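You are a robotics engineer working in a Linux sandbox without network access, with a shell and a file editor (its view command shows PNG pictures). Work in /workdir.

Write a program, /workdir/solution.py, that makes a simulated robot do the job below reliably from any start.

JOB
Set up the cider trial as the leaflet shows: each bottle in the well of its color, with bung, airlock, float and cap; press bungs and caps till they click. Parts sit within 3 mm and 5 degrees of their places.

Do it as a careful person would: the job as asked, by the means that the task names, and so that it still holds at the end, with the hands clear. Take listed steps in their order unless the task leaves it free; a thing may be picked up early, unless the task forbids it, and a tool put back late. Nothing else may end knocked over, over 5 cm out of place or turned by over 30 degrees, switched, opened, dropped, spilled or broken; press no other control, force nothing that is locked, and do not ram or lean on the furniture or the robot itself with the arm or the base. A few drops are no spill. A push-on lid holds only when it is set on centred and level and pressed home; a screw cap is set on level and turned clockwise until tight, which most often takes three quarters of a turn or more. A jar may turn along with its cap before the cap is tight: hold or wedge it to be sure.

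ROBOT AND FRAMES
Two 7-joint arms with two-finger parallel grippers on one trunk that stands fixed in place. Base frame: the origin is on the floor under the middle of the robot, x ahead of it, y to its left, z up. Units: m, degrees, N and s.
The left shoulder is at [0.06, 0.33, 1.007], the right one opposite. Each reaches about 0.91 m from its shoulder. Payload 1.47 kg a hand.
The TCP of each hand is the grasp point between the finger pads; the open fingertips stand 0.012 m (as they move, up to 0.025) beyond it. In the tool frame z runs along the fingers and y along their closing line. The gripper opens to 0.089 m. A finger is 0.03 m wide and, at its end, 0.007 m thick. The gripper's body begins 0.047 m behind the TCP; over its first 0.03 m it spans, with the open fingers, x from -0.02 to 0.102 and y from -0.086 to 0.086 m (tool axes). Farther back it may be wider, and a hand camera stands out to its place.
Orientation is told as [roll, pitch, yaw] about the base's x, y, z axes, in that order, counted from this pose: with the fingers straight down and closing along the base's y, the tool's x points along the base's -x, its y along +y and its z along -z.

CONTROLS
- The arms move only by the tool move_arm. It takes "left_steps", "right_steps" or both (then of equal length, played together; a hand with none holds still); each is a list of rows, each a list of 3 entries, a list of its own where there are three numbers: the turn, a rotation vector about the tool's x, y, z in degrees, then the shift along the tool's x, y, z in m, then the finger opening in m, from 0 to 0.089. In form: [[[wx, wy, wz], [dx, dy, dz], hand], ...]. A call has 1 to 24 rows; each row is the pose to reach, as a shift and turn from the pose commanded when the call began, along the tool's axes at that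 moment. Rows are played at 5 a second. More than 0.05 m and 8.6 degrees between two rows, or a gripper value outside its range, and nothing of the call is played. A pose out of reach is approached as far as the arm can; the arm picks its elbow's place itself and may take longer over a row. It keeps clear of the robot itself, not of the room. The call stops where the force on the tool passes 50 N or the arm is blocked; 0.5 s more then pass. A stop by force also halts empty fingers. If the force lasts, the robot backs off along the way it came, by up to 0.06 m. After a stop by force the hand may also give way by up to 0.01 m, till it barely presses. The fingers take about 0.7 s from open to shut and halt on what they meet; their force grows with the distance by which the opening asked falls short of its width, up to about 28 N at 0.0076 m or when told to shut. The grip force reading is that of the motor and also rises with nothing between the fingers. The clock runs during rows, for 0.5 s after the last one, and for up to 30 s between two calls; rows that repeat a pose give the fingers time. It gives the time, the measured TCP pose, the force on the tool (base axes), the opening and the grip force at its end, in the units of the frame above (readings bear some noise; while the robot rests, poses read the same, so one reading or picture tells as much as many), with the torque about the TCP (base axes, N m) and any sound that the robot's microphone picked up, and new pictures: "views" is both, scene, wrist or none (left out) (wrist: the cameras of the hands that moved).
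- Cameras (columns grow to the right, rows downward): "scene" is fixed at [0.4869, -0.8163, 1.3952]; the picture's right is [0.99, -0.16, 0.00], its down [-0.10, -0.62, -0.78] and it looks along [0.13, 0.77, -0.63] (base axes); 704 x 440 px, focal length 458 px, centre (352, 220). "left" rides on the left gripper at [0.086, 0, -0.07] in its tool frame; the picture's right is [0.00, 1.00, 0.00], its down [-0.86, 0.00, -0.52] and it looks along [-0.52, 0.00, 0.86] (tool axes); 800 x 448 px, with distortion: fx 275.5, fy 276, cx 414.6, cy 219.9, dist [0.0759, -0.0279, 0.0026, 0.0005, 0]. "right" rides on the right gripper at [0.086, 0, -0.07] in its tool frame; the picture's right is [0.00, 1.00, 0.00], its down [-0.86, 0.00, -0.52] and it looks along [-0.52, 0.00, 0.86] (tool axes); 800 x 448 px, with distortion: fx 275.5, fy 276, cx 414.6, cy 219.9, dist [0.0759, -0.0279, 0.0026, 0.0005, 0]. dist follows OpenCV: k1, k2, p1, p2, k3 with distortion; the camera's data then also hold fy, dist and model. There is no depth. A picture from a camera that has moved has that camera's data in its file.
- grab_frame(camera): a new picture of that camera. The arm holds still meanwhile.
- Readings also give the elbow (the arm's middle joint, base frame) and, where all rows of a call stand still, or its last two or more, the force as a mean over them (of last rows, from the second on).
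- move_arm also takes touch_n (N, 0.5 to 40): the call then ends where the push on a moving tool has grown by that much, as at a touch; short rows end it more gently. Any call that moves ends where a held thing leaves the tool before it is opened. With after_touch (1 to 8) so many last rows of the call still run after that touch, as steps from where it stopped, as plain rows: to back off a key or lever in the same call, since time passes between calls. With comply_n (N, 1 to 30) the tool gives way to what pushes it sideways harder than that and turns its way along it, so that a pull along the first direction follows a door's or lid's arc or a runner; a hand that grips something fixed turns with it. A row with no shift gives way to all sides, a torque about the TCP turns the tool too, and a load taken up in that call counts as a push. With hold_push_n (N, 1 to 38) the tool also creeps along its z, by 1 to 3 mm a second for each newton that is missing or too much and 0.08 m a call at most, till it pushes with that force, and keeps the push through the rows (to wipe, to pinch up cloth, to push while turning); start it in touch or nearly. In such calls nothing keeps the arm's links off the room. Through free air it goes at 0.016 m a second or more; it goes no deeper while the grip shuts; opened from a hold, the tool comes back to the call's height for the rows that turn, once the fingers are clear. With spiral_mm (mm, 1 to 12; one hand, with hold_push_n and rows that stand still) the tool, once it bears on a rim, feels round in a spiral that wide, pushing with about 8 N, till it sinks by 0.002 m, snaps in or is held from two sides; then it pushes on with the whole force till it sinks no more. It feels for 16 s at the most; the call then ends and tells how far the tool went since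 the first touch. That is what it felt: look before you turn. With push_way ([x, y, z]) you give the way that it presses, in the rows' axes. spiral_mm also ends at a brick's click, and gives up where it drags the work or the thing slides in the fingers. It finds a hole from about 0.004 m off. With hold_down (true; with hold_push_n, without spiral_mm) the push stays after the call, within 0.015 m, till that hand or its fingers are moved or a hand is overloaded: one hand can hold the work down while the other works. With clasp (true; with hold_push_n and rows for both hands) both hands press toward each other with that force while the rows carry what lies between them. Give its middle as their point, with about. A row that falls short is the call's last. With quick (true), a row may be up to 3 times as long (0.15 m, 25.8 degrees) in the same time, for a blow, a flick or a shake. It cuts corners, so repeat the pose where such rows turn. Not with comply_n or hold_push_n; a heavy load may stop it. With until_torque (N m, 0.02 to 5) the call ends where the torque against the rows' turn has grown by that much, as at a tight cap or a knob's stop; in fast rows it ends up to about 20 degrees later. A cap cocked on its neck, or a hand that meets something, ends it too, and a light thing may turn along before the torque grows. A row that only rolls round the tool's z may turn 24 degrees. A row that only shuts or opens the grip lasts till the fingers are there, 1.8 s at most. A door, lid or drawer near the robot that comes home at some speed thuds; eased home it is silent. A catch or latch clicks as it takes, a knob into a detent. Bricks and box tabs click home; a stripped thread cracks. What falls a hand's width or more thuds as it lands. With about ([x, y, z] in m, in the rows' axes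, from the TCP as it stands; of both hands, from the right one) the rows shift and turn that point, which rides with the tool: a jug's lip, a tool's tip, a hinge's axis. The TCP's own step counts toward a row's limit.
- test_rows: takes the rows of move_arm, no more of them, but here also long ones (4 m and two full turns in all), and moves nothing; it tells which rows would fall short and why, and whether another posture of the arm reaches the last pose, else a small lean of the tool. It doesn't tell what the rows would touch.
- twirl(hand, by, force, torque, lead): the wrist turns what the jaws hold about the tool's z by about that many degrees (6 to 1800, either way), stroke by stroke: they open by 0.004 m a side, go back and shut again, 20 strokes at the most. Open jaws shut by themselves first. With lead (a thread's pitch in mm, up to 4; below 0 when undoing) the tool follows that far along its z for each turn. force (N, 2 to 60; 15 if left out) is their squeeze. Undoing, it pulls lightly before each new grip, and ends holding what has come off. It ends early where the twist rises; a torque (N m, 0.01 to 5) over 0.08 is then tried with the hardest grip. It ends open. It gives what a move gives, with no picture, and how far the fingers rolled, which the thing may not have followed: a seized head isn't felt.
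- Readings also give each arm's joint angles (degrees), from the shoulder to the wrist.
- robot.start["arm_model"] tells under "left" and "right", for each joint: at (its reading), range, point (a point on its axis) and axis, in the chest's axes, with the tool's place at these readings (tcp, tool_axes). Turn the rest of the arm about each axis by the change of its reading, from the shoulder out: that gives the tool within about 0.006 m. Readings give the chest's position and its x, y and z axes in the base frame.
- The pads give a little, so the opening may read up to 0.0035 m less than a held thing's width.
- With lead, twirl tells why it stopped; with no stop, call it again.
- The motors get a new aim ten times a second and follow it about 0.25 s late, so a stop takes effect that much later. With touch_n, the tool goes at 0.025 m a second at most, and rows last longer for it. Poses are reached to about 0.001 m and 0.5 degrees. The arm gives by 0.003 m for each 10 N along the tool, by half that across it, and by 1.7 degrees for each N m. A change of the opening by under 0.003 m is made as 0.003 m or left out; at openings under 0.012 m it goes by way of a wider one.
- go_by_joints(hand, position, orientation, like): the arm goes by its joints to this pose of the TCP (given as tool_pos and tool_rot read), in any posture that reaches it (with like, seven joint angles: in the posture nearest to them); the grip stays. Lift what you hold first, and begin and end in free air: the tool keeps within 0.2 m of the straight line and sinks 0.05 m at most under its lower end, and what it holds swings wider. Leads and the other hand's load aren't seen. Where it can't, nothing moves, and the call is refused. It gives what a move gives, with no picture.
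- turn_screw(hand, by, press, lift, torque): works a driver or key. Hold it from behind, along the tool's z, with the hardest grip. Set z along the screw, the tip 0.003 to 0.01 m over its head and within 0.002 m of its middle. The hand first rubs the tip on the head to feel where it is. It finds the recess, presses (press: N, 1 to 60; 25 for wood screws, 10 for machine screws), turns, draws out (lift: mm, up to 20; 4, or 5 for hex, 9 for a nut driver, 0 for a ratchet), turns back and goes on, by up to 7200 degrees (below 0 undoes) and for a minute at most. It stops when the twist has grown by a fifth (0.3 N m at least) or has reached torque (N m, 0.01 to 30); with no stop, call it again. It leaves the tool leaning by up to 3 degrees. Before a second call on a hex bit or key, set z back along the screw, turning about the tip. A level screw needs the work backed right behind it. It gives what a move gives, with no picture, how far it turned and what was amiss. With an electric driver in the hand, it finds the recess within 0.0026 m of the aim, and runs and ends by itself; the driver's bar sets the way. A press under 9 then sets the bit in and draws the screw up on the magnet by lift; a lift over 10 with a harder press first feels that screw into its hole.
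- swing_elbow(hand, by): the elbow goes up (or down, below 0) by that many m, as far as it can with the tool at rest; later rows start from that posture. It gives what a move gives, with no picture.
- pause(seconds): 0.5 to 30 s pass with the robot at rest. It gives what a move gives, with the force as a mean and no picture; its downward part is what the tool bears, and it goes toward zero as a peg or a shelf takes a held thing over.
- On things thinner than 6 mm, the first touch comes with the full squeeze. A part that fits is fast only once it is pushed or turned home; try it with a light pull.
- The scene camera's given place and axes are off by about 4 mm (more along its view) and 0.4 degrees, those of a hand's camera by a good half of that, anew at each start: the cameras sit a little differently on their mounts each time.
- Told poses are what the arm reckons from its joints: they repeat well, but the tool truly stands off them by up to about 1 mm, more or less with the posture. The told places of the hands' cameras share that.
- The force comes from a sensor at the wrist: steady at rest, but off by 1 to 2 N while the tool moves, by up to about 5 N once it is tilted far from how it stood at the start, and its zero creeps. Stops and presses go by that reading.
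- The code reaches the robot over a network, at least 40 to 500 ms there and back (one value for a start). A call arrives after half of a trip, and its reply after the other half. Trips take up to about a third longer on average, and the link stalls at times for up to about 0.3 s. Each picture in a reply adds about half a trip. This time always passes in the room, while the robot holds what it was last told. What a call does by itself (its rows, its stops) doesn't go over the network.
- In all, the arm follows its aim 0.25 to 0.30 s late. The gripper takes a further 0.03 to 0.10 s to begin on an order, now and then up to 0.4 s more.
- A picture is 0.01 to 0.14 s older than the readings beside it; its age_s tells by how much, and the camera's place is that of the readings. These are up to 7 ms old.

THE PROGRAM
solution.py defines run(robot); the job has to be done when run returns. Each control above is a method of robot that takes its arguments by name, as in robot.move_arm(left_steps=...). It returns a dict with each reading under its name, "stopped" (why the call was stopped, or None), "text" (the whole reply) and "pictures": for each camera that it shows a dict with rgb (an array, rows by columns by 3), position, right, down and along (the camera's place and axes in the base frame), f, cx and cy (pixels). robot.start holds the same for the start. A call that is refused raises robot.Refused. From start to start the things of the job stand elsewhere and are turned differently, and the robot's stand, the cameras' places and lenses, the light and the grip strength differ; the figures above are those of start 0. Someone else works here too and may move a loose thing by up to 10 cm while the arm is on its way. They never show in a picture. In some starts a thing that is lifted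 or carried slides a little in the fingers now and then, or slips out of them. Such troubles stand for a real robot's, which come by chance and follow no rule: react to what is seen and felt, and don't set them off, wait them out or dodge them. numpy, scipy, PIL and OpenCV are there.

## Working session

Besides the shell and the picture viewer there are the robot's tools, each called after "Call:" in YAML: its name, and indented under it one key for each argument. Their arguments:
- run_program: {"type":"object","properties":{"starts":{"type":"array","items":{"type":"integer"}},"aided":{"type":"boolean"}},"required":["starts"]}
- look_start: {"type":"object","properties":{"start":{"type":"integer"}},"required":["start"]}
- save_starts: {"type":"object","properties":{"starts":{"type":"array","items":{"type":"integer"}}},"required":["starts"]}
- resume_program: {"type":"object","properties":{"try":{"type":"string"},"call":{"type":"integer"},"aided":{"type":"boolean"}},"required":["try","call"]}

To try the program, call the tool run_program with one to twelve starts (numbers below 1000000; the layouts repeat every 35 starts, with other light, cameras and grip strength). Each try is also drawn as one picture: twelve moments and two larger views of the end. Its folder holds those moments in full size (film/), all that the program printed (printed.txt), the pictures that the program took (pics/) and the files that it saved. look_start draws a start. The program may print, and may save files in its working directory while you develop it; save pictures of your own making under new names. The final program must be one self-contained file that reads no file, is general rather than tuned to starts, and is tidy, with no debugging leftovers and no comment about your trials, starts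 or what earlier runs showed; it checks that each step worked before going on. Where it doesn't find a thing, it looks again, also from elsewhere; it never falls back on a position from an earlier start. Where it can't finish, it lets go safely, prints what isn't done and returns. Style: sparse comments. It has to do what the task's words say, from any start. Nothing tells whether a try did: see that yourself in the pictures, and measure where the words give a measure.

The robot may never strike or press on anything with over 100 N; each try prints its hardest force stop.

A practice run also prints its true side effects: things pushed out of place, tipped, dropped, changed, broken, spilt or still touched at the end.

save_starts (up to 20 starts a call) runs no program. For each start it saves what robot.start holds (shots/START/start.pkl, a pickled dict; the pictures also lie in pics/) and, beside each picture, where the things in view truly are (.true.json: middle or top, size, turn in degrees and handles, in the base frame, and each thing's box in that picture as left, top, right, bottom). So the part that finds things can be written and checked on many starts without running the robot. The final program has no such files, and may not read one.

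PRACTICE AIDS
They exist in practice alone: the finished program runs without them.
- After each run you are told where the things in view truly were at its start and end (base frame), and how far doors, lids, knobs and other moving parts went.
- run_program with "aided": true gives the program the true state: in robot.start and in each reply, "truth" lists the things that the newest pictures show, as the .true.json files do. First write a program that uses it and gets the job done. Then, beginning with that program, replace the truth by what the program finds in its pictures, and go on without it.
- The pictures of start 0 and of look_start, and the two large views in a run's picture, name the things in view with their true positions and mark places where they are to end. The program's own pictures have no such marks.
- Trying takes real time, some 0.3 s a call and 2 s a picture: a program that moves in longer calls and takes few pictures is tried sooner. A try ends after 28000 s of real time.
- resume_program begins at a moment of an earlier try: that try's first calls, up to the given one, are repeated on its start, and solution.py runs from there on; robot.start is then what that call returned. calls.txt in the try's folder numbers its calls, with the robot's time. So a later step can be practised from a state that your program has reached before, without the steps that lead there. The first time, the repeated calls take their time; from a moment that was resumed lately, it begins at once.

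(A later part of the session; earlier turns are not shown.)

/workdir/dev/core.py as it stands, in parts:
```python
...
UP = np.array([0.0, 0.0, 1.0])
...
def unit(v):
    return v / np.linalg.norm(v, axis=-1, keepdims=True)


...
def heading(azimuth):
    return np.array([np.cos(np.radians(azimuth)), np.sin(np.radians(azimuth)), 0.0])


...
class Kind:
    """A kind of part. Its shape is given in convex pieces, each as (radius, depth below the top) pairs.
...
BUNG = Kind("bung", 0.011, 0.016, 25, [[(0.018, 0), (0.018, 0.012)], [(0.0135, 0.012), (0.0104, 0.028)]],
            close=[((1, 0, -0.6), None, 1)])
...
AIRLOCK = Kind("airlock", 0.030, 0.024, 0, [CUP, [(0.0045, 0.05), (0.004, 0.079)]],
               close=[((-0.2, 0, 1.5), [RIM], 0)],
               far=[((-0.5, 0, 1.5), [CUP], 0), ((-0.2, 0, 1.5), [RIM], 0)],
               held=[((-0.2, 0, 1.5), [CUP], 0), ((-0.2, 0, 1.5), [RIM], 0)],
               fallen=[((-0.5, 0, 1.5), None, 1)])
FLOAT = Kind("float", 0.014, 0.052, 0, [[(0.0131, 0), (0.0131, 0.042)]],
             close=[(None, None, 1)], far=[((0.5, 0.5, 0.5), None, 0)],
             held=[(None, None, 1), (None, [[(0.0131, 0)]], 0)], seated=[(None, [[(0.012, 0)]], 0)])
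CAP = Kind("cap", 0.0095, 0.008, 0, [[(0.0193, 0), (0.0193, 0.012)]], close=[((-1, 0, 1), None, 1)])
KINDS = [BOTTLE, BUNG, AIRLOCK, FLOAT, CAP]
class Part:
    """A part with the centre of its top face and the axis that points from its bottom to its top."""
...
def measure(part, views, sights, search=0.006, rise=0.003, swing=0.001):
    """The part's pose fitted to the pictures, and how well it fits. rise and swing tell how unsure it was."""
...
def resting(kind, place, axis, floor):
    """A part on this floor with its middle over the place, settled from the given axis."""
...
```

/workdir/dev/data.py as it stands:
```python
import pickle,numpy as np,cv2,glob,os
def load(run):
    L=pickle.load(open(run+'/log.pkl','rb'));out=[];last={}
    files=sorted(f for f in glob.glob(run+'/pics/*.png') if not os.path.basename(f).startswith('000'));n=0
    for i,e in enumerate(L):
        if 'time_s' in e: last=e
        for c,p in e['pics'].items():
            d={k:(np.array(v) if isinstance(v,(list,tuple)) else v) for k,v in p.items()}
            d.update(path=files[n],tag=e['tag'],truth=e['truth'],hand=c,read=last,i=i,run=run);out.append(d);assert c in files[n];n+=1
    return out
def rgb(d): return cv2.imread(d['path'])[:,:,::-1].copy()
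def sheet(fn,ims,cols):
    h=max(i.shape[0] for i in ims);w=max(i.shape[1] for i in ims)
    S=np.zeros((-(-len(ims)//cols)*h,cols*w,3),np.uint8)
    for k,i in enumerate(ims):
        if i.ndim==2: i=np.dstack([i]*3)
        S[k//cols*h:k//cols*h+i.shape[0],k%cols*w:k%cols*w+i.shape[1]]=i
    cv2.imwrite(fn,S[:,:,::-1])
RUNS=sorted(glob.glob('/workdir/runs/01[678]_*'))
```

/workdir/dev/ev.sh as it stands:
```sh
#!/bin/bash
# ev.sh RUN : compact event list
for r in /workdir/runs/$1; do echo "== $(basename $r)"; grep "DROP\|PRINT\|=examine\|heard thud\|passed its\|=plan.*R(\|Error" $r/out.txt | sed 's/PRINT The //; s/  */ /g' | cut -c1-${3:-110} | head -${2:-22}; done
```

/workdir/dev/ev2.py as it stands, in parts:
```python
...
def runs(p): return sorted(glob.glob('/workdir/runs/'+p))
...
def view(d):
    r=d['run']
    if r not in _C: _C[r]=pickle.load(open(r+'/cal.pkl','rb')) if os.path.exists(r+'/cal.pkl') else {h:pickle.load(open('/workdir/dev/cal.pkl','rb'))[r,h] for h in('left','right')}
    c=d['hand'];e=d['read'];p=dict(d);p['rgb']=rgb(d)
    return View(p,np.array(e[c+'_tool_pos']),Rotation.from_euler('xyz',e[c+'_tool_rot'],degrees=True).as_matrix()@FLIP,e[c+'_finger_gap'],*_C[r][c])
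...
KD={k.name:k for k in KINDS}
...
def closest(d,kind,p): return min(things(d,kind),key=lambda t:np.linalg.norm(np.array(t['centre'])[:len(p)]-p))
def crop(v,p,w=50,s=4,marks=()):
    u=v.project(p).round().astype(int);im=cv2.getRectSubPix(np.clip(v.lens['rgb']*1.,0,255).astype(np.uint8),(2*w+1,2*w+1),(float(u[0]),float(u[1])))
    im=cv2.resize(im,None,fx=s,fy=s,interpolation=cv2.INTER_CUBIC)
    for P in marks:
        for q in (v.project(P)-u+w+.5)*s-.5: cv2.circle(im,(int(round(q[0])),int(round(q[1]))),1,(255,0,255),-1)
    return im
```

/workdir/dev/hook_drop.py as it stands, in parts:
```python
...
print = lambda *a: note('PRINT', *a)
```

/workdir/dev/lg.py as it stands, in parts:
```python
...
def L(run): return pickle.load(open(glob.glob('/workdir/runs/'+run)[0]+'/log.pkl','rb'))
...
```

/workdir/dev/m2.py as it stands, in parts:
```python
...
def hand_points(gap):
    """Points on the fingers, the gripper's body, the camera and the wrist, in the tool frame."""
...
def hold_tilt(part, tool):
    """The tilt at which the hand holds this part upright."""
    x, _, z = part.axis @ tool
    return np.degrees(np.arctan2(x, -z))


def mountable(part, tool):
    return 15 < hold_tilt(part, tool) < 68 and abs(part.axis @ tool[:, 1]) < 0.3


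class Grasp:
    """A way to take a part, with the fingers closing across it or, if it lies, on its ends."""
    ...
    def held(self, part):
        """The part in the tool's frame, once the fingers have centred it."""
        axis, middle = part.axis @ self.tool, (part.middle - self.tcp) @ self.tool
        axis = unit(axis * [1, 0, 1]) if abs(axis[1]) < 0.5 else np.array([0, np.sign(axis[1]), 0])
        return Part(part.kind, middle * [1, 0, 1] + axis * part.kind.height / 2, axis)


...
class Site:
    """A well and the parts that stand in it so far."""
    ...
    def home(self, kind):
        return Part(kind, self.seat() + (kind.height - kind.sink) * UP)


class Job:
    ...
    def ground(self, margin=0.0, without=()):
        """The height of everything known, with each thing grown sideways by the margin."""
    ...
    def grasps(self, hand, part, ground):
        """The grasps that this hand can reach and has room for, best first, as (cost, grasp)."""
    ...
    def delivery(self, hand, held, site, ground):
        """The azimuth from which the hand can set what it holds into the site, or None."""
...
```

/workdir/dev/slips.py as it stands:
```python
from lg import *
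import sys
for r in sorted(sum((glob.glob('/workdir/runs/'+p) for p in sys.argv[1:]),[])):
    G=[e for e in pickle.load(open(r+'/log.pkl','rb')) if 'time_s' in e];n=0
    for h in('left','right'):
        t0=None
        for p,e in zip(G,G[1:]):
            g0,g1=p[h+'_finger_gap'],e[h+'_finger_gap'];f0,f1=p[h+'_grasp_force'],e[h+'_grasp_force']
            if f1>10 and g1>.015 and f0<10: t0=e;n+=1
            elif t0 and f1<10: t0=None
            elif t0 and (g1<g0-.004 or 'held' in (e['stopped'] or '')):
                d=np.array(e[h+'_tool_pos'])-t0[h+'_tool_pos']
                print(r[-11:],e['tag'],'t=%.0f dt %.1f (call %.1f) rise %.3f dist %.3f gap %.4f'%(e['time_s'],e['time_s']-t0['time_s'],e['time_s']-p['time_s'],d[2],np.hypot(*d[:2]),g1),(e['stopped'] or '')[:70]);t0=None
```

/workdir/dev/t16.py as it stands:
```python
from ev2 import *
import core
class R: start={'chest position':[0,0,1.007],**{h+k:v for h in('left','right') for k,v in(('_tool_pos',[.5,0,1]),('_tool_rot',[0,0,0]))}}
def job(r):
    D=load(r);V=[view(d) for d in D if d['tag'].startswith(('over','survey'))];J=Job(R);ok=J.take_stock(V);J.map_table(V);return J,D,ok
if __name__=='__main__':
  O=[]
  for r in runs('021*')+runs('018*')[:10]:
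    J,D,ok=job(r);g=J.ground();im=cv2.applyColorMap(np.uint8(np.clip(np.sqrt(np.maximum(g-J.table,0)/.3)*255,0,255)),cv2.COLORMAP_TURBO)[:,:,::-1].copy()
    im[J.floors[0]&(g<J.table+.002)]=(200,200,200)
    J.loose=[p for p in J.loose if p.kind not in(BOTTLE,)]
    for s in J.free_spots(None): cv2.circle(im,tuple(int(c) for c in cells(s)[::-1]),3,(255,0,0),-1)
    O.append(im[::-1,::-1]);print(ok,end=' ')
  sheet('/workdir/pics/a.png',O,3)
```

```bash
cd /workdir/dev; python lg.py 023_start4 328 338 right; python - <<'E'
from lg import *
import pickle,json
S=pickle.load(open(glob.glob('/workdir/shots/*/start.pkl')[0],'rb'))
for h in('left','right'):
    m=S['arm_model'][h]; print(h,m.keys() if isinstance(m,dict) else '')
    print(m)
for r in ['022_start1','022_start3','022_start5','022_start22','023_start2','023_start11','023_start4']:
    G=L(r)
    for h in('left','right'):
        J=np.array([e[h+'_joint angles'] for e in G if 'time_s' in e][2:]);E=np.array([e[h+'_elbow'] for e in G if 'time_s' in e][2:])
        print(r,h,np.int32(J.min(0)),np.int32(J.max(0)),'elbow z',E[:,2].min())
    for i,e in enumerate(G):
        for k in e:
            if 'out of reach' in k: print('    ',i,e['tag'],k[:6],e[k][:110])
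E
```

```text
329 611.2 [ 0.5909 -0.3459  0.8049] az-2 t35 sl319 F [ 0.6 -0.3 -0.3] g 0.0264 [ 131  -26 -141  127 -111    8   93]   
330 616.8 [ 0.6396 -0.1587  0.8423] az13 t35 sl247 F [ 1.1 -0.3 -0.6] g 0.0264 [ 150  -32 -136  117  -82   15   66]   
331 622.2 [0.69   0.0364 0.9974] az29 t35 sl101 F [ 0.9 -0.4 -0.4] g 0.0264 [ 166  -45 -117   84  -58   44   32]   
332 623.9 [0.6944 0.053  1.0267] az31 t35 sl81 F [ 1.  -0.1 -0.5] g 0.0264 [ 170  -46 -116   77  -57   48   28]   
334 625.6 [0.728  0.072  1.0258] az31 t35 sl45 F [ 1.  -0.3 -0.5] g 0.0264 [175 -64 -98  61 -79  64  27]   ['right hand out of reach, approached as far as the arm can']
335 626.4 [0.7277 0.0717 1.0346] az31 t35 sl43 F [ 0.9 -0.1 -0.6] g 0.0264 [175 -68 -90  60 -86  69  27]   ['right hand out of reach, approached as far as the arm can']
336 631.1 [0.5995 0.0756 0.7975] az37 t31 sl164 F [-0.7 -3.7 14. ] g 0.0264 [ 160  -77 -103   99 -103   53   50]   
337 632.7 [0.599  0.0749 0.8267] az37 t30 sl164 F [ 0.9 -0.4 -0.6] g 0.0264 [ 159  -75 -100   99  -99   55   48]   
left dict_keys(['at', 'range', 'point', 'axis', 'slides', 'tcp', 'tool_axes'])
{'at': [23.93, 4.45, 13.09, 104.56, -1.1, 71.2, -142.73], 'range': [[-175.0, 175.0], [-116.0, 118.0], [-175.0, 175.0], [-3.0, 181.0], [-175.0, 175.0], [-95.0, 178.0], [-175.0, 175.0]], 'point': [[0.06, 0.33, 0.0], [0.06, 0.33, 0.0], [0.0808, 0.3208, 0.2921], [0.1226, 0.2892, 0.2881], [0.4011, 0.0786, 0.2506], [0.4011, 0.0786, 0.2506], [0.4614, 0.0327, 0.1534]], 'axis': [[0.0, 0.0, -1.0], [0.4056, 0.914, 0.0], [-0.071, 0.0315, -0.997], [0.6015, 0.7987, -0.0176], [-0.7523, 0.5737, 0.3238], [0.6066, 0.795, 0.0006], [0.0009, -0.0015, 1.0]], 'slides': [False, False, False, False, False, False, False], 'tcp': [0.4613, 0.0329, 0.0036], 'tool_axes': [[-1.0, 0.0012, 0.0009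], [0.0013, 1.0, 0.0015], [-0.0009, 0.0015, -1.0]]}
right dict_keys(['at', 'range', 'point', 'axis', 'slides', 'tcp', 'tool_axes'])
{'at': [-61.55, -33.64, 41.06, 123.81, 21.51, 83.28, 151.74], 'range': [[-175.0, 175.0], [-116.0, 118.0], [-175.0, 175.0], [-3.0, 181.0], [-175.0, 175.0], [-95.0, 178.0], [-175.0, 175.0]], 'point': [[0.06, -0.33, 0.0], [0.06, -0.33, 0.0], [-0.0173, -0.1873, 0.2439], [0.0287, -0.1998, 0.2659], [0.3493, -0.3396, 0.2977], [0.3493, -0.3396, 0.2977], [0.4163, -0.3755, 0.2008]], 'axis': [[0.0, 0.0, 1.0], [0.8792, 0.4764, 0.0], [-0.264, 0.4871, 0.8325], [0.4024, 0.84, -0.3639], [0.8752, -0.4696, -0.1161], [0.4728, 0.8812, 0.0002], [0.0009, -0.0002, -1.0]], 'slides': [False, False, False, False, False, False, False], 'tcp': [0.4164, -0.3756, 0.051], 'tool_axes': [[-1.0, -0.0008, -0.0009], [-0.0008, 1.0, -0.0002], [0.0009, -0.0002, -1.0]]}
022_start1 left [-11 -25 -16  50 -13  -2  -2] [ 45  65  11 141   3  40  12] elbow z 1.0831
022_start1 right [-21 -24 -11  61 -28 -10  -2] [ 34  63  20 147   2  41  23] elbow z 1.0931
022_start3 left [-11 -31 -39  53 -33 -16 -31] [ 58  62  13 158  39  43  24] elbow z 1.099
022_start3 right [-11 -26 -21  54 -30 -12  -8] [ 30  48  22 149  11  49  24] elbow z 1.1639
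022_start5 left [-10 -24 -17  54 -15  -2  -2] [ 45  61  12 144   2  43  16] elbow z 1.1001
022_start5 right [-25 -24 -10  62 -35 -10  -3] [ 36  62  24 146   4  48  28] elbow z 1.1001
022_start22 left [-10 -25 -18  52 -13  -3  -3] [ 45  61  10 141   5  45  10] elbow z 1.1029
022_start22 right [-24 -26 -27  46 -34 -27 -15] [ 34  74  23 148  20  51  26] elbow z 1.0369
023_start2 left [-11 -24 -13  54 -12 -11  -1] [ 44  63  11 151   1  41  10] elbow z 1.0938
023_start2 right [-19 -30 -36  52 -30 -20 -29] [ 46  49  14 147  35  46  22] elbow z 1.1582
023_start11 left [-13 -25 -22  52 -17  -3 -53] [ 46  61  28 147  17  42  12] elbow z 1.1019
023_start11 right [-29 -27 -29  60 -38 -28 -16] [ 36  59  28 146  22  47  27] elbow z 1.111
023_start4 left [-10 -24 -30  56 -28  -9  -6] [ 64  61  15 158   9  39  25] elbow z 1.1019
023_start4 right [ -28  -87 -146   57 -121  -46 -163] [175  66  48 141 170  91  93] elbow z 1.012
     334 insert float right  row 4 (row 4: joint 1 at its end (1 is at the shoulder); short by 0.006 m and 0.0 degrees)
     335 recover float right  row 1 (row 1: joint 1 at its end (1 is at the shoulder); short by 0.005 m and 0.0 degrees)
     415 insert cap right  row 5 (row 5: joint 1 at its end (1 is at the shoulder); short by 0.011 m and 0.0 degrees)
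     416 insert cap right  row 1 (row 1: joint 1 at its end (1 is at the shoulder); short by 0.007 m and 0.0 degrees)
     417 insert cap right  row 1 (row 1: joint 1 at its end (1 is at the shoulder); short by 0.007 m and 0.0 degrees)
     418 recover cap right  row 1 (row 1: joint 1 at its end (1 is at the shoulder); short by 0.009 m and 0.0 degrees)
```

```bash
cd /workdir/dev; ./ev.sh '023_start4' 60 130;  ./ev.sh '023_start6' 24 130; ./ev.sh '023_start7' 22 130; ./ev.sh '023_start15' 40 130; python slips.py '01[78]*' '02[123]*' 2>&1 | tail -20
```

```text
== 023_start4
 182.8 DROP bung [ 0.69 -0.034 0.823]
 185.8 bung: dropped.
 202.0 =examine (bung[ 0.6717 -0.0072 0.7608][-0.68 0.61 0.41] 0.881)
 290.4 DROP bung [0.686 0.12 0.868]
 293.4 bung: dropped.
 311.0 =examine (bung[0.513 0.0313 0.7611][-0.88 0.28 0.39] 0.926)
 311.0 =plan (left G(342,30,w36) ([0.6 0.015 0.739] R(-30,30)))
 425.9 DROP bung [0.736 0.199 0.803]
 429.1 bung: dropped.
 444.5 =examine (bung[0.7376 0.1988 0.7757] 0.974)
 625.6 float: the arm did not get through.
 631.1 float: the arm did not get through.
 780.8 cap: the arm did not get through.
 786.3 cap: the arm did not get through.
 879.1 DROP cap [ 0.709 -0.025 1.002]
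 880.5 heard thud
 882.1 cap: dropped.
 904.1 =examine (cap[ 0.6679 -0.0826 0.7416][-0.01 -0. -1. ] 0.848)
 904.1 =plan (left G(-34,30,w39) ([ 0.654 -0.138 0.739] R(-38,30)))
 938.5 =plan (left G(-38,30,w39) ([ 0.6 -0.165 0.739] R(-43,30)))
 956.0 =plan (left G(-43,30,w39) ([ 0.6 -0.105 0.739] R(-39,30)))
 972.9 =plan (left G(-39,30,w39) ([ 0.6 -0.165 0.739] R(-43,30)))
 990.6 =plan (left G(-43,30,w39) ([ 0.6 -0.105 0.739] R(-39,30)))
1008.0 =plan (left G(-39,30,w39) ([ 0.6 -0.165 0.739] R(-43,30)))
1025.6 =plan (left G(-43,30,w39) ([ 0.6 -0.105 0.739] R(-39,30)))
1043.2 =plan (left G(-39,30,w39) ([ 0.6 -0.165 0.739] R(-43,30)))
1060.8 =plan (left G(-43,30,w39) ([ 0.6 -0.105 0.739] R(-39,30)))
1077.7 =plan (left G(-39,30,w39) ([ 0.6 -0.165 0.739] R(-43,30)))
1095.3 =plan (left G(-43,30,w39) ([ 0.6 -0.105 0.739] R(-39,30)))
1112.7 =plan (left G(-39,30,w39) ([ 0.6 -0.165 0.739] R(-43,30)))
1129.7 =plan (left G(-43,30,w39) ([ 0.6 -0.105 0.739] R(-39,30)))
1146.8 =plan (left G(-39,30,w39) ([ 0.6 -0.165 0.739] R(-43,30)))
1164.1 =plan (left G(-43,30,w39) ([ 0.6 -0.105 0.739] R(-39,30)))
1183.0 PRINT Not done: one cap and what goes on top of it, as it does not stay in its seat.
== 023_start6
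 492.7 DROP float [ 0.637 -0.163 0.871]
 496.0 float: dropped.
 513.8 =examine (float[ 0.6341 -0.2151 0.7522][ 0.29 -0.96 -0.03] 0.738)
 513.8 =plan (left G(-73,30,w26) ([ 0.612 -0.117 0.741] R(-39,30))) cpu 3s
 553.8 =plan (left G(-39,30,w26) ([ 0.612 -0.057 0.741] R(-35,30)))
 573.7 =plan (left G(-35,30,w26) ([ 0.612 -0.117 0.741] R(-39,30))) cpu 4s
 595.0 =plan (left G(-39,30,w26) ([ 0.612 -0.057 0.741] R(-35,30)))
 614.9 =plan (left G(-35,30,w26) ([ 0.612 -0.117 0.741] R(-39,30))) cpu 3s
 636.5 =plan (left G(-39,30,w26) ([ 0.612 -0.057 0.741] R(-35,30)))
 656.4 =plan (left G(-35,30,w26) ([ 0.612 -0.117 0.741] R(-39,30))) cpu 3s
 677.8 =plan (left G(-39,30,w26) ([ 0.612 -0.057 0.741] R(-35,30)))
 697.9 =plan (left G(-35,30,w26) ([ 0.612 -0.117 0.741] R(-39,30))) cpu 4s
 719.7 =plan (left G(-39,30,w26) ([ 0.612 -0.057 0.741] R(-35,30)))
 740.1 =plan (left G(-35,30,w26) ([ 0.612 -0.117 0.741] R(-39,30))) cpu 3s
 761.6 =plan (left G(-39,30,w26) ([ 0.612 -0.057 0.741] R(-35,30)))
 781.2 =plan (left G(-35,30,w26) ([ 0.612 -0.117 0.741] R(-39,30))) cpu 3s
 802.5 =plan (left G(-39,30,w26) ([ 0.612 -0.057 0.741] R(-35,30)))
 822.4 =plan (left G(-35,30,w26) ([ 0.612 -0.117 0.741] R(-39,30))) cpu 4s
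 845.7 PRINT Not done: one float and what goes on top of it, as it does not stay in its seat.
== 023_start7
 132.8 bottle: it slipped out of the fingers.
 147.7 =examine (bottle[0.6681 0.3012 0.8825] 0.652)
 385.5 DROP airlock [ 0.672 -0.307 0.864]
 388.3 airlock: dropped.
 404.9 =examine (airlock[ 0.7503 -0.4427 0.7642][ 0.91 -0.41 -0. ] 0.831)
 404.9 =plan (right G(-24,30,w33) ([0.606 0.066 0.738] R(36,30)))
 409.8 =plan (right G(-24,30,w33) ([0.606 0.066 0.738] R(36,30)))
 414.2 =plan (right G(-24,30,w33) ([0.606 0.066 0.738] R(36,30)))
 418.6 =plan (right G(-24,30,w33) ([0.606 0.066 0.738] R(36,30)))
 423.1 =plan (right G(-24,30,w33) ([0.606 0.066 0.738] R(36,30)))
 427.5 =plan (right G(-24,30,w33) ([0.606 0.066 0.738] R(36,30)))
 431.9 =plan (right G(-24,30,w33) ([0.606 0.066 0.738] R(36,30)))
 436.3 =plan (right G(-24,30,w33) ([0.606 0.066 0.738] R(36,30)))
 440.9 =plan (right G(-24,30,w33) ([0.606 0.066 0.738] R(36,30)))
 445.3 =plan (right G(-24,30,w33) ([0.606 0.066 0.738] R(36,30)))
 449.7 =plan (right G(-24,30,w33) ([0.606 0.066 0.738] R(36,30)))
 454.1 =plan (right G(-24,30,w33) ([0.606 0.066 0.738] R(36,30)))
 458.5 =plan (right G(-24,30,w33) ([0.606 0.066 0.738] R(36,30)))
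 462.9 =plan (right G(-24,30,w33) ([0.606 0.066 0.738] R(36,30)))
 467.3 =plan (right G(-24,30,w33) ([0.606 0.066 0.738] R(36,30)))
 473.4 PRINT Not done: one airlock and what goes on top of it, as it does not stay in its seat.
 555.9 DROP float [ 0.654 -0.292 0.843]
== 023_start15
 211.4 DROP bung [0.62 0.147 0.805]
 214.6 bung: dropped.
 242.1 =examine (bung[0.5962 0.1672 0.7608][-0.43 0.81 0.4 ] 0.914)
 242.1 =plan (left G(298,30,w36) ([0.612 0.009 0.74 ] R(-65,30)))
 375.7 DROP bung [0.693 0.109 0.806]
 379.1 bung: dropped.
 396.7 =examine (bung[0.6938 0.1078 0.7677] 0.895)
 568.6 DROP airlock [ 0.691 -0.1 0.995]
 570.1 heard thud
 571.9 airlock: dropped.
 594.2 =examine (airlock[ 0.5245 -0.073 0.7605][-0.98 0.18 0.06] 0.848)
 594.2 =plan (left G(349,30,w33) ([ 0.615 -0.051 0.74 ] R(-34,30)))
 700.2 DROP airlock [ 0.725 -0.221 0.921]
 703.4 airlock: dropped.
 725.3 =examine (airlock[ 0.74 -0.2675 0.7743][ 0.14 -0.98 0.15] 0.446)
 736.0 =examine (airlock[ 0.74 -0.2533 0.8147][0.02 0. 1. ] 0.341)
 753.7 =examine (airlock[ 0.7674 -0.632 0.751 ][ 1. -0.03 0.04] 0.031)
 807.8 =examine (airlock[0.8965 0.0866 0.7516][-1. -0.07 0.02] 0.248)
 817.2 =examine (airlock[1.023 0.1154 0.7708][0.89 0.19 0.41] 0.113)
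 891.5 =examine (airlock[ 0.7451 -0.2214 0.7381][-0.01 -0.01 -1. ] 0.232)
 899.7 airlock: it was not found.
 919.2 =examine (airlock[0.858 0.6052 0.7464][-1. 0. 0.07] 0.071)
 931.0 =examine (airlock[0.943 0.2121 0.7493][ 1. 0. -0.01] 0.070)
 964.7 =examine (airlock[1.0372 0.2113 0.7562][ 1. 0.01 -0.07] 0.070)
1019.3 =examine (airlock[ 0.6241 -0.6299 0.7563][ 0.88 -0.47 0.08] 0.008)
1055.2 =examine (airlock[0.9831 0.1161 0.8188] 0.109)
1078.9 airlock: it was not found.
1099.0 =examine (airlock[ 0.7382 -0.254 0.7515][-0.02 0.01 -1. ] 0.444)
1154.3 =examine (airlock[ 0.775 -0.6335 0.7592][1. 0.01 0. ] 0.026)
1191.9 =examine (airlock[ 0.8102 -0.3226 0.7545][ 1. -0. 0.08] 0.007)
1209.9 airlock: it was not found.
1235.5 =examine (airlock[0.9432 0.2124 0.7491][1. 0. 0.01] 0.079)
1305.7 =examine (airlock[ 0.7187 -0.2585 0.7512][-0.99 -0.01 -0.17] 0.158)
1323.8 =examine (airlock[ 0.7669 -0.6306 0.7532][ 1. -0.01 0.05] 0.027)
1340.9 =examine (airlock[ 0.736 -0.2311 0.7481][-0.01 0.01 -1. ] 0.316)
1376.4 =examine (airlock[0.9806 0.1158 0.8126] 0.115)
1400.4 airlock: it was not found.
1420.4 =examine (airlock[ 0.7399 -0.2544 0.8067][ 0.02 -0. 1. ] 0.437)
1474.9 =examine (airlock[ 0.715 -0.633 0.7575][-1. 0.02 -0.05] 0.032)
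1512.1 =examine (airlock[ 0.8074 -0.3134 0.756 ][ 1. -0.05 -0.07] 0.003)
/017_start1 bung carry t=161 dt 5.3 (call 1.8) rise 0.165 dist 0.171 gap 0.0000 stopped in row 7 (right hand): the held thing left the tool; the comma
/017_start2 cap lift t=602 dt 4.4 (call 2.3) rise 0.232 dist 0.000 gap 0.0000 stopped in row 8 (right hand): the held thing left the tool; the comma
/017_start7 cap lift t=606 dt 3.4 (call 1.7) rise 0.181 dist 0.001 gap 0.0000 stopped in row 6 (right hand): the held thing left the tool; the comma
018_start19 float lift t=491 dt 3.0 (call 1.2) rise 0.114 dist 0.001 gap 0.0000 stopped in row 4 (right hand): the held thing left the tool; the comma
/018_start9 bung lift t=324 dt 2.4 (call 2.4) rise 0.030 dist 0.000 gap 0.0000 stopped in row 5 (left hand): the held thing left the tool; the comman
021_start22 insert float t=1685 dt 3.2 (call 3.2) rise 0.130 dist 0.101 gap 0.0000 stopped in row 12 (left hand): the held thing left the tool; the comma
023_start11 insert bottle t=131 dt 2.0 (call 2.0) rise 0.044 dist 0.047 gap 0.0000 stopped in row 7 (left hand): the held thing left the tool; the comman
/023_start7 insert bottle t=133 dt 2.2 (call 2.2) rise 0.039 dist 0.065 gap 0.0000 stopped in row 9 (left hand): the held thing left the tool; the comman
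```

```bash
cd /workdir/dev; cat > t18.py <<'E'
from t16 import *
import copy
def stage(J,level):
    """all sites filled up to level (count of parts)"""
    for k,kind in enumerate(KINDS[:level]):
        J.loose=[p for p in J.loose if p.kind is not kind]
        for s in J.sites: s.parts.append(s.home(kind))
    return J
_J={}
def fresh(r,level):
    if r not in _J:
        fn='/tmp/job_%s.pkl'%os.path.basename(r)
        if not os.path.exists(fn):
            J,D,ok=job(r);pickle.dump(dict(block=J.block,table=J.table,fixed=J.fixed,floors=J.floors,loose=[(p.kind.name,p.top) for p in J.loose],mouths=[s.mouth for s in J.sites]),open(fn,'wb'))
        _J[r]=pickle.load(open(fn,'rb'))
    d=_J[r];J=Job(R);J.block,J.table,J.fixed,J.floors=d['block'],d['table'],d['fixed'],d['floors']
    J.loose=[Part(KD[k],t) for k,t in d['loose']];J.sites=[Site(None,m) for m in d['mouths']]
    return stage(J,level)
if __name__=='__main__':
  r=runs('023_start6')[0]
  for kind,lv in((FLOAT,3),(CAP,4),(AIRLOCK,2),(BUNG,1)):
    J=fresh(r,lv);site=J.sites[1];near=J.ground(.003);around=J.ground(.003,site.parts)
    for hand in J.hands:
        s=''
        for yaw in range(0,360,30):
            p=resting(kind,np.array([.6,-.1]),heading(yaw),J.table)
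            G=[g for c,g in J.grasps(hand,p,near) if mountable(p,g.tool)]
            s+=' %d:%s'%(yaw,','.join('%d%s'%(g.tilt,'+' if J.delivery(hand,g.held(p),site,around) is not None else '-') for g in G))
        print(kind.name,hand.name,s)
    p=resting(kind,np.array([.6,-.1]),heading(60),J.table)
    for t in(-30,-25,-15):
        g=Grasp(p,60,t);P=g.tcp+hand_points(g.gap)@g.tool.T;i=P[:,2].argmin();print('   ',t,g.tcp,'lowest',P[i,2]-J.table,hand_points(g.gap)[i],hold_tilt(p,g.tool))
    p=resting(kind,np.array([.6,-.1]),-UP,J.table)
    for t in(45,60,65):
        g=Grasp(p,30,t);P=g.tcp+hand_points(g.gap)@g.tool.T;i=P[:,2].argmin();print('   inv',t,g.tcp,'lowest',P[i,2]-J.table,hand_points(g.gap)[i])
E
python t18.py
```

```text
float left  0: 30: 60: 90: 120: 150: 180: 210: 240: 270: 300: 330:
float right  0: 30: 60: 90: 120: 150: 180: 210: 240: 270: 300: 330:
    -30 [ 0.616 -0.072  0.766] lowest -0.0020778949214078635 [0.015 0.024 0.023] 60.00000000000001
    -25 [ 0.616 -0.073  0.768] lowest -0.0003496207975248744 [0.015 0.024 0.023] 65.0
    -15 [ 0.599 -0.102  0.772] lowest 0.004393593432245546 [0.015 0.024 0.023] 75.0
   inv 45 [ 0.594 -0.103  0.778] lowest 0.010386206601282533 [-0.015  0.024  0.023]
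   inv 60 [ 0.589 -0.106  0.776] lowest 0.009980196087892468 [-0.015  0.024  0.023]
   inv 65 [ 0.588 -0.107  0.774] lowest 0.009828497533660219 [-0.015  0.024  0.023]
cap left  0: 30: 60: 90: 120: 150: 180: 210:-25+,-30+ 240: 270: 300: 330:
cap right  0: 30: 60: 90:-25+,-30+ 120:-25+,-30+ 150: 180: 210: 240: 270:-25+,-30+ 300: 330:
    -30 [ 0.611 -0.081  0.773] lowest 0.005901451120268408 [0.015 0.03  0.021] 60.00000000000001
    -25 [ 0.61  -0.082  0.774] lowest 0.007900494570849625 [0.015 0.03  0.021] 65.0
    -15 [ 0.601 -0.099  0.771] lowest 0.005705764459924323 [0.015 0.03  0.021] 75.0
   inv 45 [ 0.594 -0.103  0.771] lowest 0.004846782461763177 [-0.015  0.03   0.021]
   inv 60 [ 0.59  -0.106  0.769] lowest 0.004159425792682359 [-0.015  0.03   0.021]
   inv 65 [ 0.588 -0.107  0.767] lowest 0.003902607287982307 [-0.015  0.03   0.021]
airlock left  0: 30: 60: 90: 120: 150: 180: 210:-25+,-30+ 240: 270: 300: 330:
airlock right  0: 30: 60: 90:-25+,-30+ 120:-25+,-30+ 150: 180: 210: 240: 270: 300: 330:
    -30 [ 0.617 -0.07   0.768] lowest 4.928420614536133e-05 [0.015 0.028 0.022] 60.00000000000001
    -25 [ 0.617 -0.071  0.768] lowest 0.0010405903753010204 [0.015 0.028 0.022] 65.0
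    -15 [ 0.607 -0.087  0.771] lowest 0.005141743128310838 [0.015 0.028 0.022] 75.0
   inv 45 [ 0.594 -0.103  0.797] lowest 0.029433890190469603 [-0.015  0.028  0.022]
   inv 60 [ 0.589 -0.106  0.794] lowest 0.028867466867751213 [-0.015  0.028  0.022]
   inv 65 [ 0.588 -0.107  0.793] lowest 0.02865583294127394 [-0.015  0.028  0.022]
bung left  0: 30: 60:0+ 90: 120: 150: 180: 210:0+,-15+,-25+,-30+ 240:0+ 270: 300: 330:
bung right  0: 30: 60:0+ 90:0+,-15+,-25+,-30+ 120:0+,-15+,-25+,-30+ 150: 180: 210: 240: 270:0+,-15+ 300:0+,-15+ 330:
    -30 [ 0.614 -0.076  0.772] lowest 0.005233856389280422 [0.015 0.029 0.021] 35.00000000000001
    -25 [ 0.613 -0.077  0.774] lowest 0.00723428615066668 [0.015 0.029 0.021] 40.0
    -15 [ 0.612 -0.079  0.777] lowest 0.011456332578813067 [0.015 0.029 0.021] 50.00000000000001
   inv 45 [ 0.594 -0.103  0.771] lowest 0.004638210321028069 [-0.015  0.029  0.021]
   inv 60 [ 0.589 -0.106  0.769] lowest 0.004011943017601993 [-0.015  0.029  0.021]
   inv 65 [ 0.588 -0.107  0.768] lowest 0.003777949459899954 [-0.015  0.029  0.021]
```

```bash
cd /workdir/dev; awk '$1>400 && $1<425' ../runs/023_start7/out.txt | grep "measure\|examine" | cut -c1-150; cat > t19.py <<'E'
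from ev2 import *
r=runs('023_start7')[0];D=load(r)
ds=[d for d in D if d['tag'].startswith(('pick airlock','examine airlock')) and 390<d['read']['time_s']<420]
O=[]
for d in ds:
    v=view(d);t=closest(d,'airlock',np.array([.72,-.43]));print(d['tag'],t['centre'],t['tilt'],t.get('turn'),t.keys() if not O else '')
    O.append(crop(v,np.array(t['centre']),90,2))
sheet('/workdir/pics/a.png',O,3)
E
python t19.py
```

```text
 404.9    =examine (airlock[ 0.7503 -0.4427  0.7642][ 0.91 -0.41 -0.  ] 0.831)
 407.7    =measure (airlock[ 0.7447 -0.4403  0.7611][ 0.91 -0.41 -0.07] 0.777)
 407.7    =measure (airlock[ 0.7448 -0.4403  0.7595][ 0.91 -0.41 -0.06] 0.815)
 409.8    =measure (airlock[ 0.7498 -0.4427  0.7604][ 0.91 -0.41 -0.04] 0.836)
 412.1    =measure (airlock[ 0.7449 -0.4402  0.7592][ 0.91 -0.41 -0.06] 0.833)
 412.1    =measure (airlock[ 0.745  -0.4403  0.7583][ 0.91 -0.41 -0.05] 0.828)
 414.2    =measure (airlock[ 0.7498 -0.4425  0.7592][ 0.91 -0.41 -0.04] 0.826)
 416.5    =measure (airlock[ 0.7449 -0.4403  0.7588][ 0.91 -0.41 -0.05] 0.797)
 416.5    =measure (airlock[ 0.7449 -0.4403  0.7586][ 0.91 -0.41 -0.05] 0.805)
 418.6    =measure (airlock[ 0.7499 -0.4425  0.7587][ 0.91 -0.41 -0.05] 0.856)
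 421.0    =measure (airlock[ 0.7449 -0.4403  0.7584][ 0.91 -0.41 -0.05] 0.820)
 421.0    =measure (airlock[ 0.7449 -0.4404  0.7582][ 0.91 -0.41 -0.05] 0.809)
 423.1    =measure (airlock[ 0.7498 -0.4426  0.7587][ 0.91 -0.41 -0.05] 0.855)
examine airlock [0.715, -0.426, 0.764] 90 None dict_keys(['name', 'centre', 'size', 'yaw', 'tilt', 'foot_top_z'])
examine airlock [0.715, -0.426, 0.764] 90 None 
examine airlock [0.715, -0.426, 0.764] 90 None 
pick airlock [0.715, -0.426, 0.764] 90 None 
pick airlock [0.715, -0.426, 0.764] 90 None 
pick airlock [0.715, -0.426, 0.764] 90 None 
pick airlock [0.715, -0.426, 0.764] 90 None 
pick airlock [0.715, -0.426, 0.764] 90 None 
pick airlock [0.715, -0.426, 0.764] 90 None 
```

View /workdir/pics/a.png

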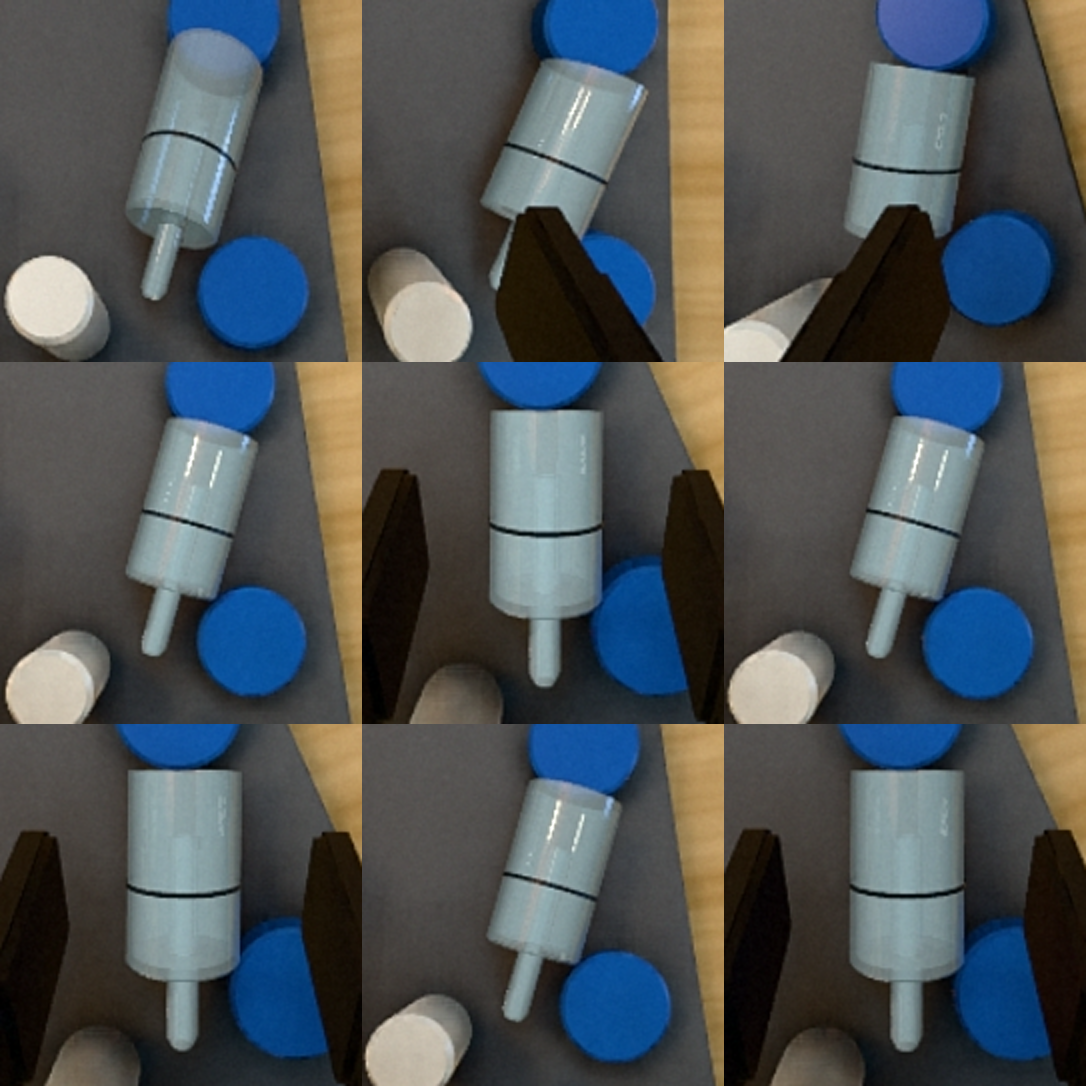

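```bash
cd /workdir/dev; cat > t19.py <<'E'
from ev2 import *
r=runs('023_start7')[0];D=load(r)
V=[view(d) for d in D if d['tag'].startswith(('pick airlock','examine airlock')) and 390<d['read']['time_s']<413]
for L in(.05,.053,.055,.057):
  for mix in((-.5,0,1.5),None,(0,1,0)):
    K=Kind("airlock",.03,.024,0,[[(.0167,0),(.0167,L)],[(.0045,L),(.004,.079)]],close=[(mix,None,1)])
    p,q=measure(Part(K,[.7503,-.4427,.7642],unit(np.array([.91,-.41,0]))),V,K.close,.008,.003,.1);print(L,mix,p.middle,p.axis,round(q,3))
r=runs('023_start15')[0];D=load(r)
ds=[d for d in D if d['tag'].startswith(('search airlock','examine airlock')) and 704<d['read']['time_s']<737]
O=[]
for d in ds:
    v=view(d);t=closest(d,'airlock',np.array([.74,-.25]));print(d['tag'],t['centre'],t['tilt'],t['yaw'],t['size'])
    O.append(crop(v,np.array(t['centre']),90,2))
sheet('/workdir/pics/a.png',O[:6],3)
E
python t19.py
```

```text
0.05 (-0.5, 0, 1.5) [ 0.714 -0.427  0.764] [ 0.914 -0.407 -0.007] 0.737
0.05 None [ 0.714 -0.427  0.764] [ 0.913 -0.409 -0.007] 0.837
0.05 (0, 1, 0) [ 0.714 -0.427  0.764] [ 0.913 -0.409 -0.005] 0.833
0.053 (-0.5, 0, 1.5) [ 0.714 -0.427  0.764] [ 0.913 -0.407 -0.006] 0.752
0.053 None [ 0.714 -0.427  0.764] [ 0.912 -0.409 -0.007] 0.857
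0.053 (0, 1, 0) [ 0.714 -0.427  0.764] [ 0.912 -0.409 -0.005] 0.848
0.055 (-0.5, 0, 1.5) [ 0.714 -0.427  0.764] [ 0.913 -0.408 -0.004] 0.826
0.055 None [ 0.714 -0.427  0.764] [ 0.912 -0.41  -0.005] 0.951
0.055 (0, 1, 0) [ 0.714 -0.427  0.764] [ 0.912 -0.41  -0.004] 0.956
0.057 (-0.5, 0, 1.5) [ 0.716 -0.427  0.764] [ 0.914 -0.407 -0.008] 0.732
0.057 None [ 0.714 -0.427  0.764] [ 0.913 -0.408 -0.011] 0.853
0.057 (0, 1, 0) [ 0.714 -0.427  0.764] [ 0.913 -0.408 -0.011] 0.846Traceback (most recent call last):
  File "/workdir/dev/t19.py", line 8, in <module>
    r=runs('023_start15')[0];D=load(r)
                               ~~~~^^^
  File "/workdir/dev/data.py", line 9, in load
    d.update(path=files[n],tag=e['tag'],truth=e['truth'],hand=c,read=last,i=i,run=run);out.append(d);assert c in files[n];n+=1
                                                                                                            ^^^^^^^^^^^^^
AssertionError
```

View /workdir/pics/a.png

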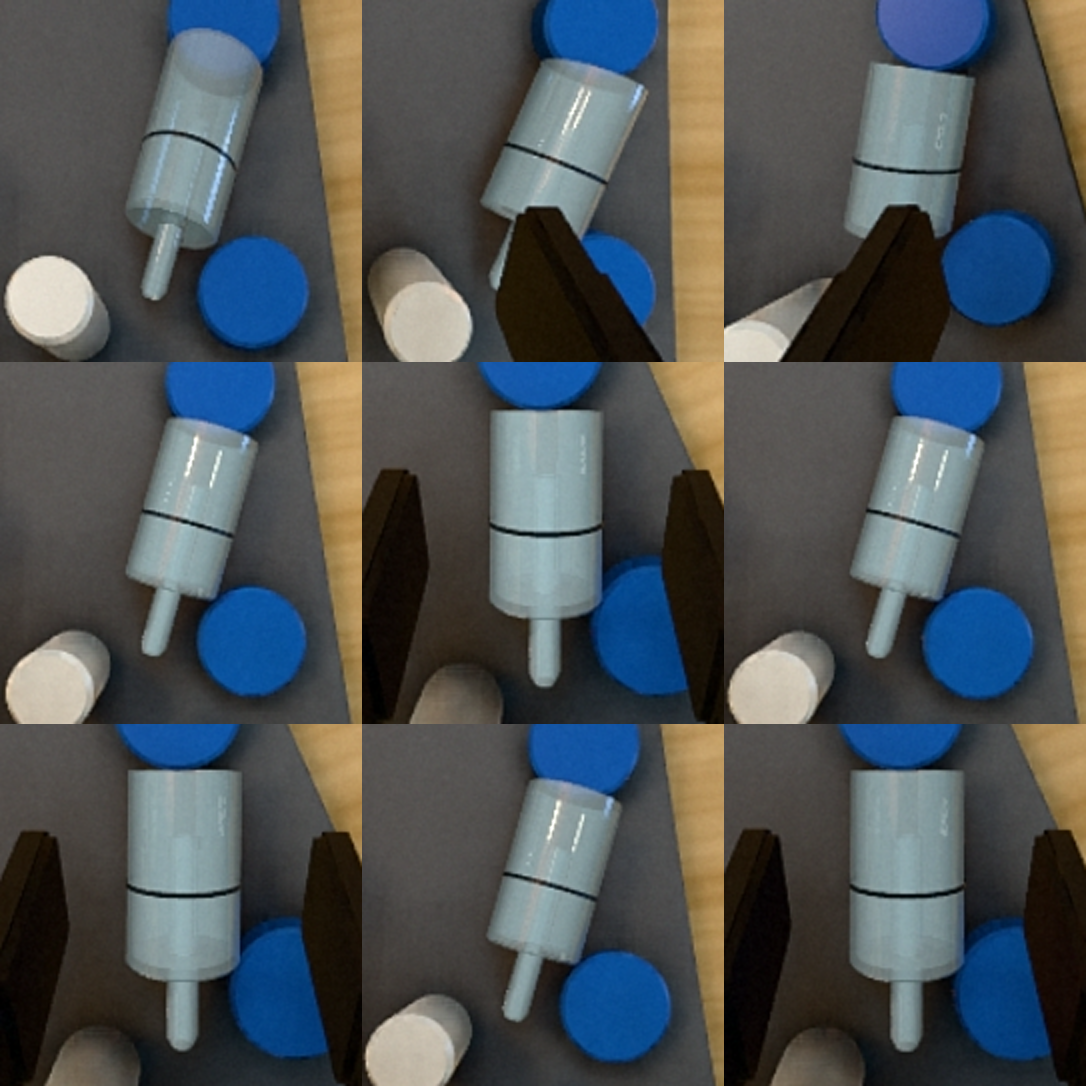

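```bash
cd /workdir/dev; sed -i "s/if not os.path.basename(f).startswith('000'));n=0/if not os.path.basename(f).startswith('000_'));files.sort(key=lambda f:int(os.path.basename(f).split('_')[0]));n=0/" data.py; sed -i '2,7d' t19.py; python t19.py | head -3
```

```text
search airlock [0.737, -0.233, 0.785] 81 -147.0 [0.033, 0.033, 0.079]
search airlock [0.737, -0.233, 0.785] 81 -147.0 [0.033, 0.033, 0.079]
examine airlock [0.737, -0.233, 0.785] 81 -147.0 [0.033, 0.033, 0.079]
```

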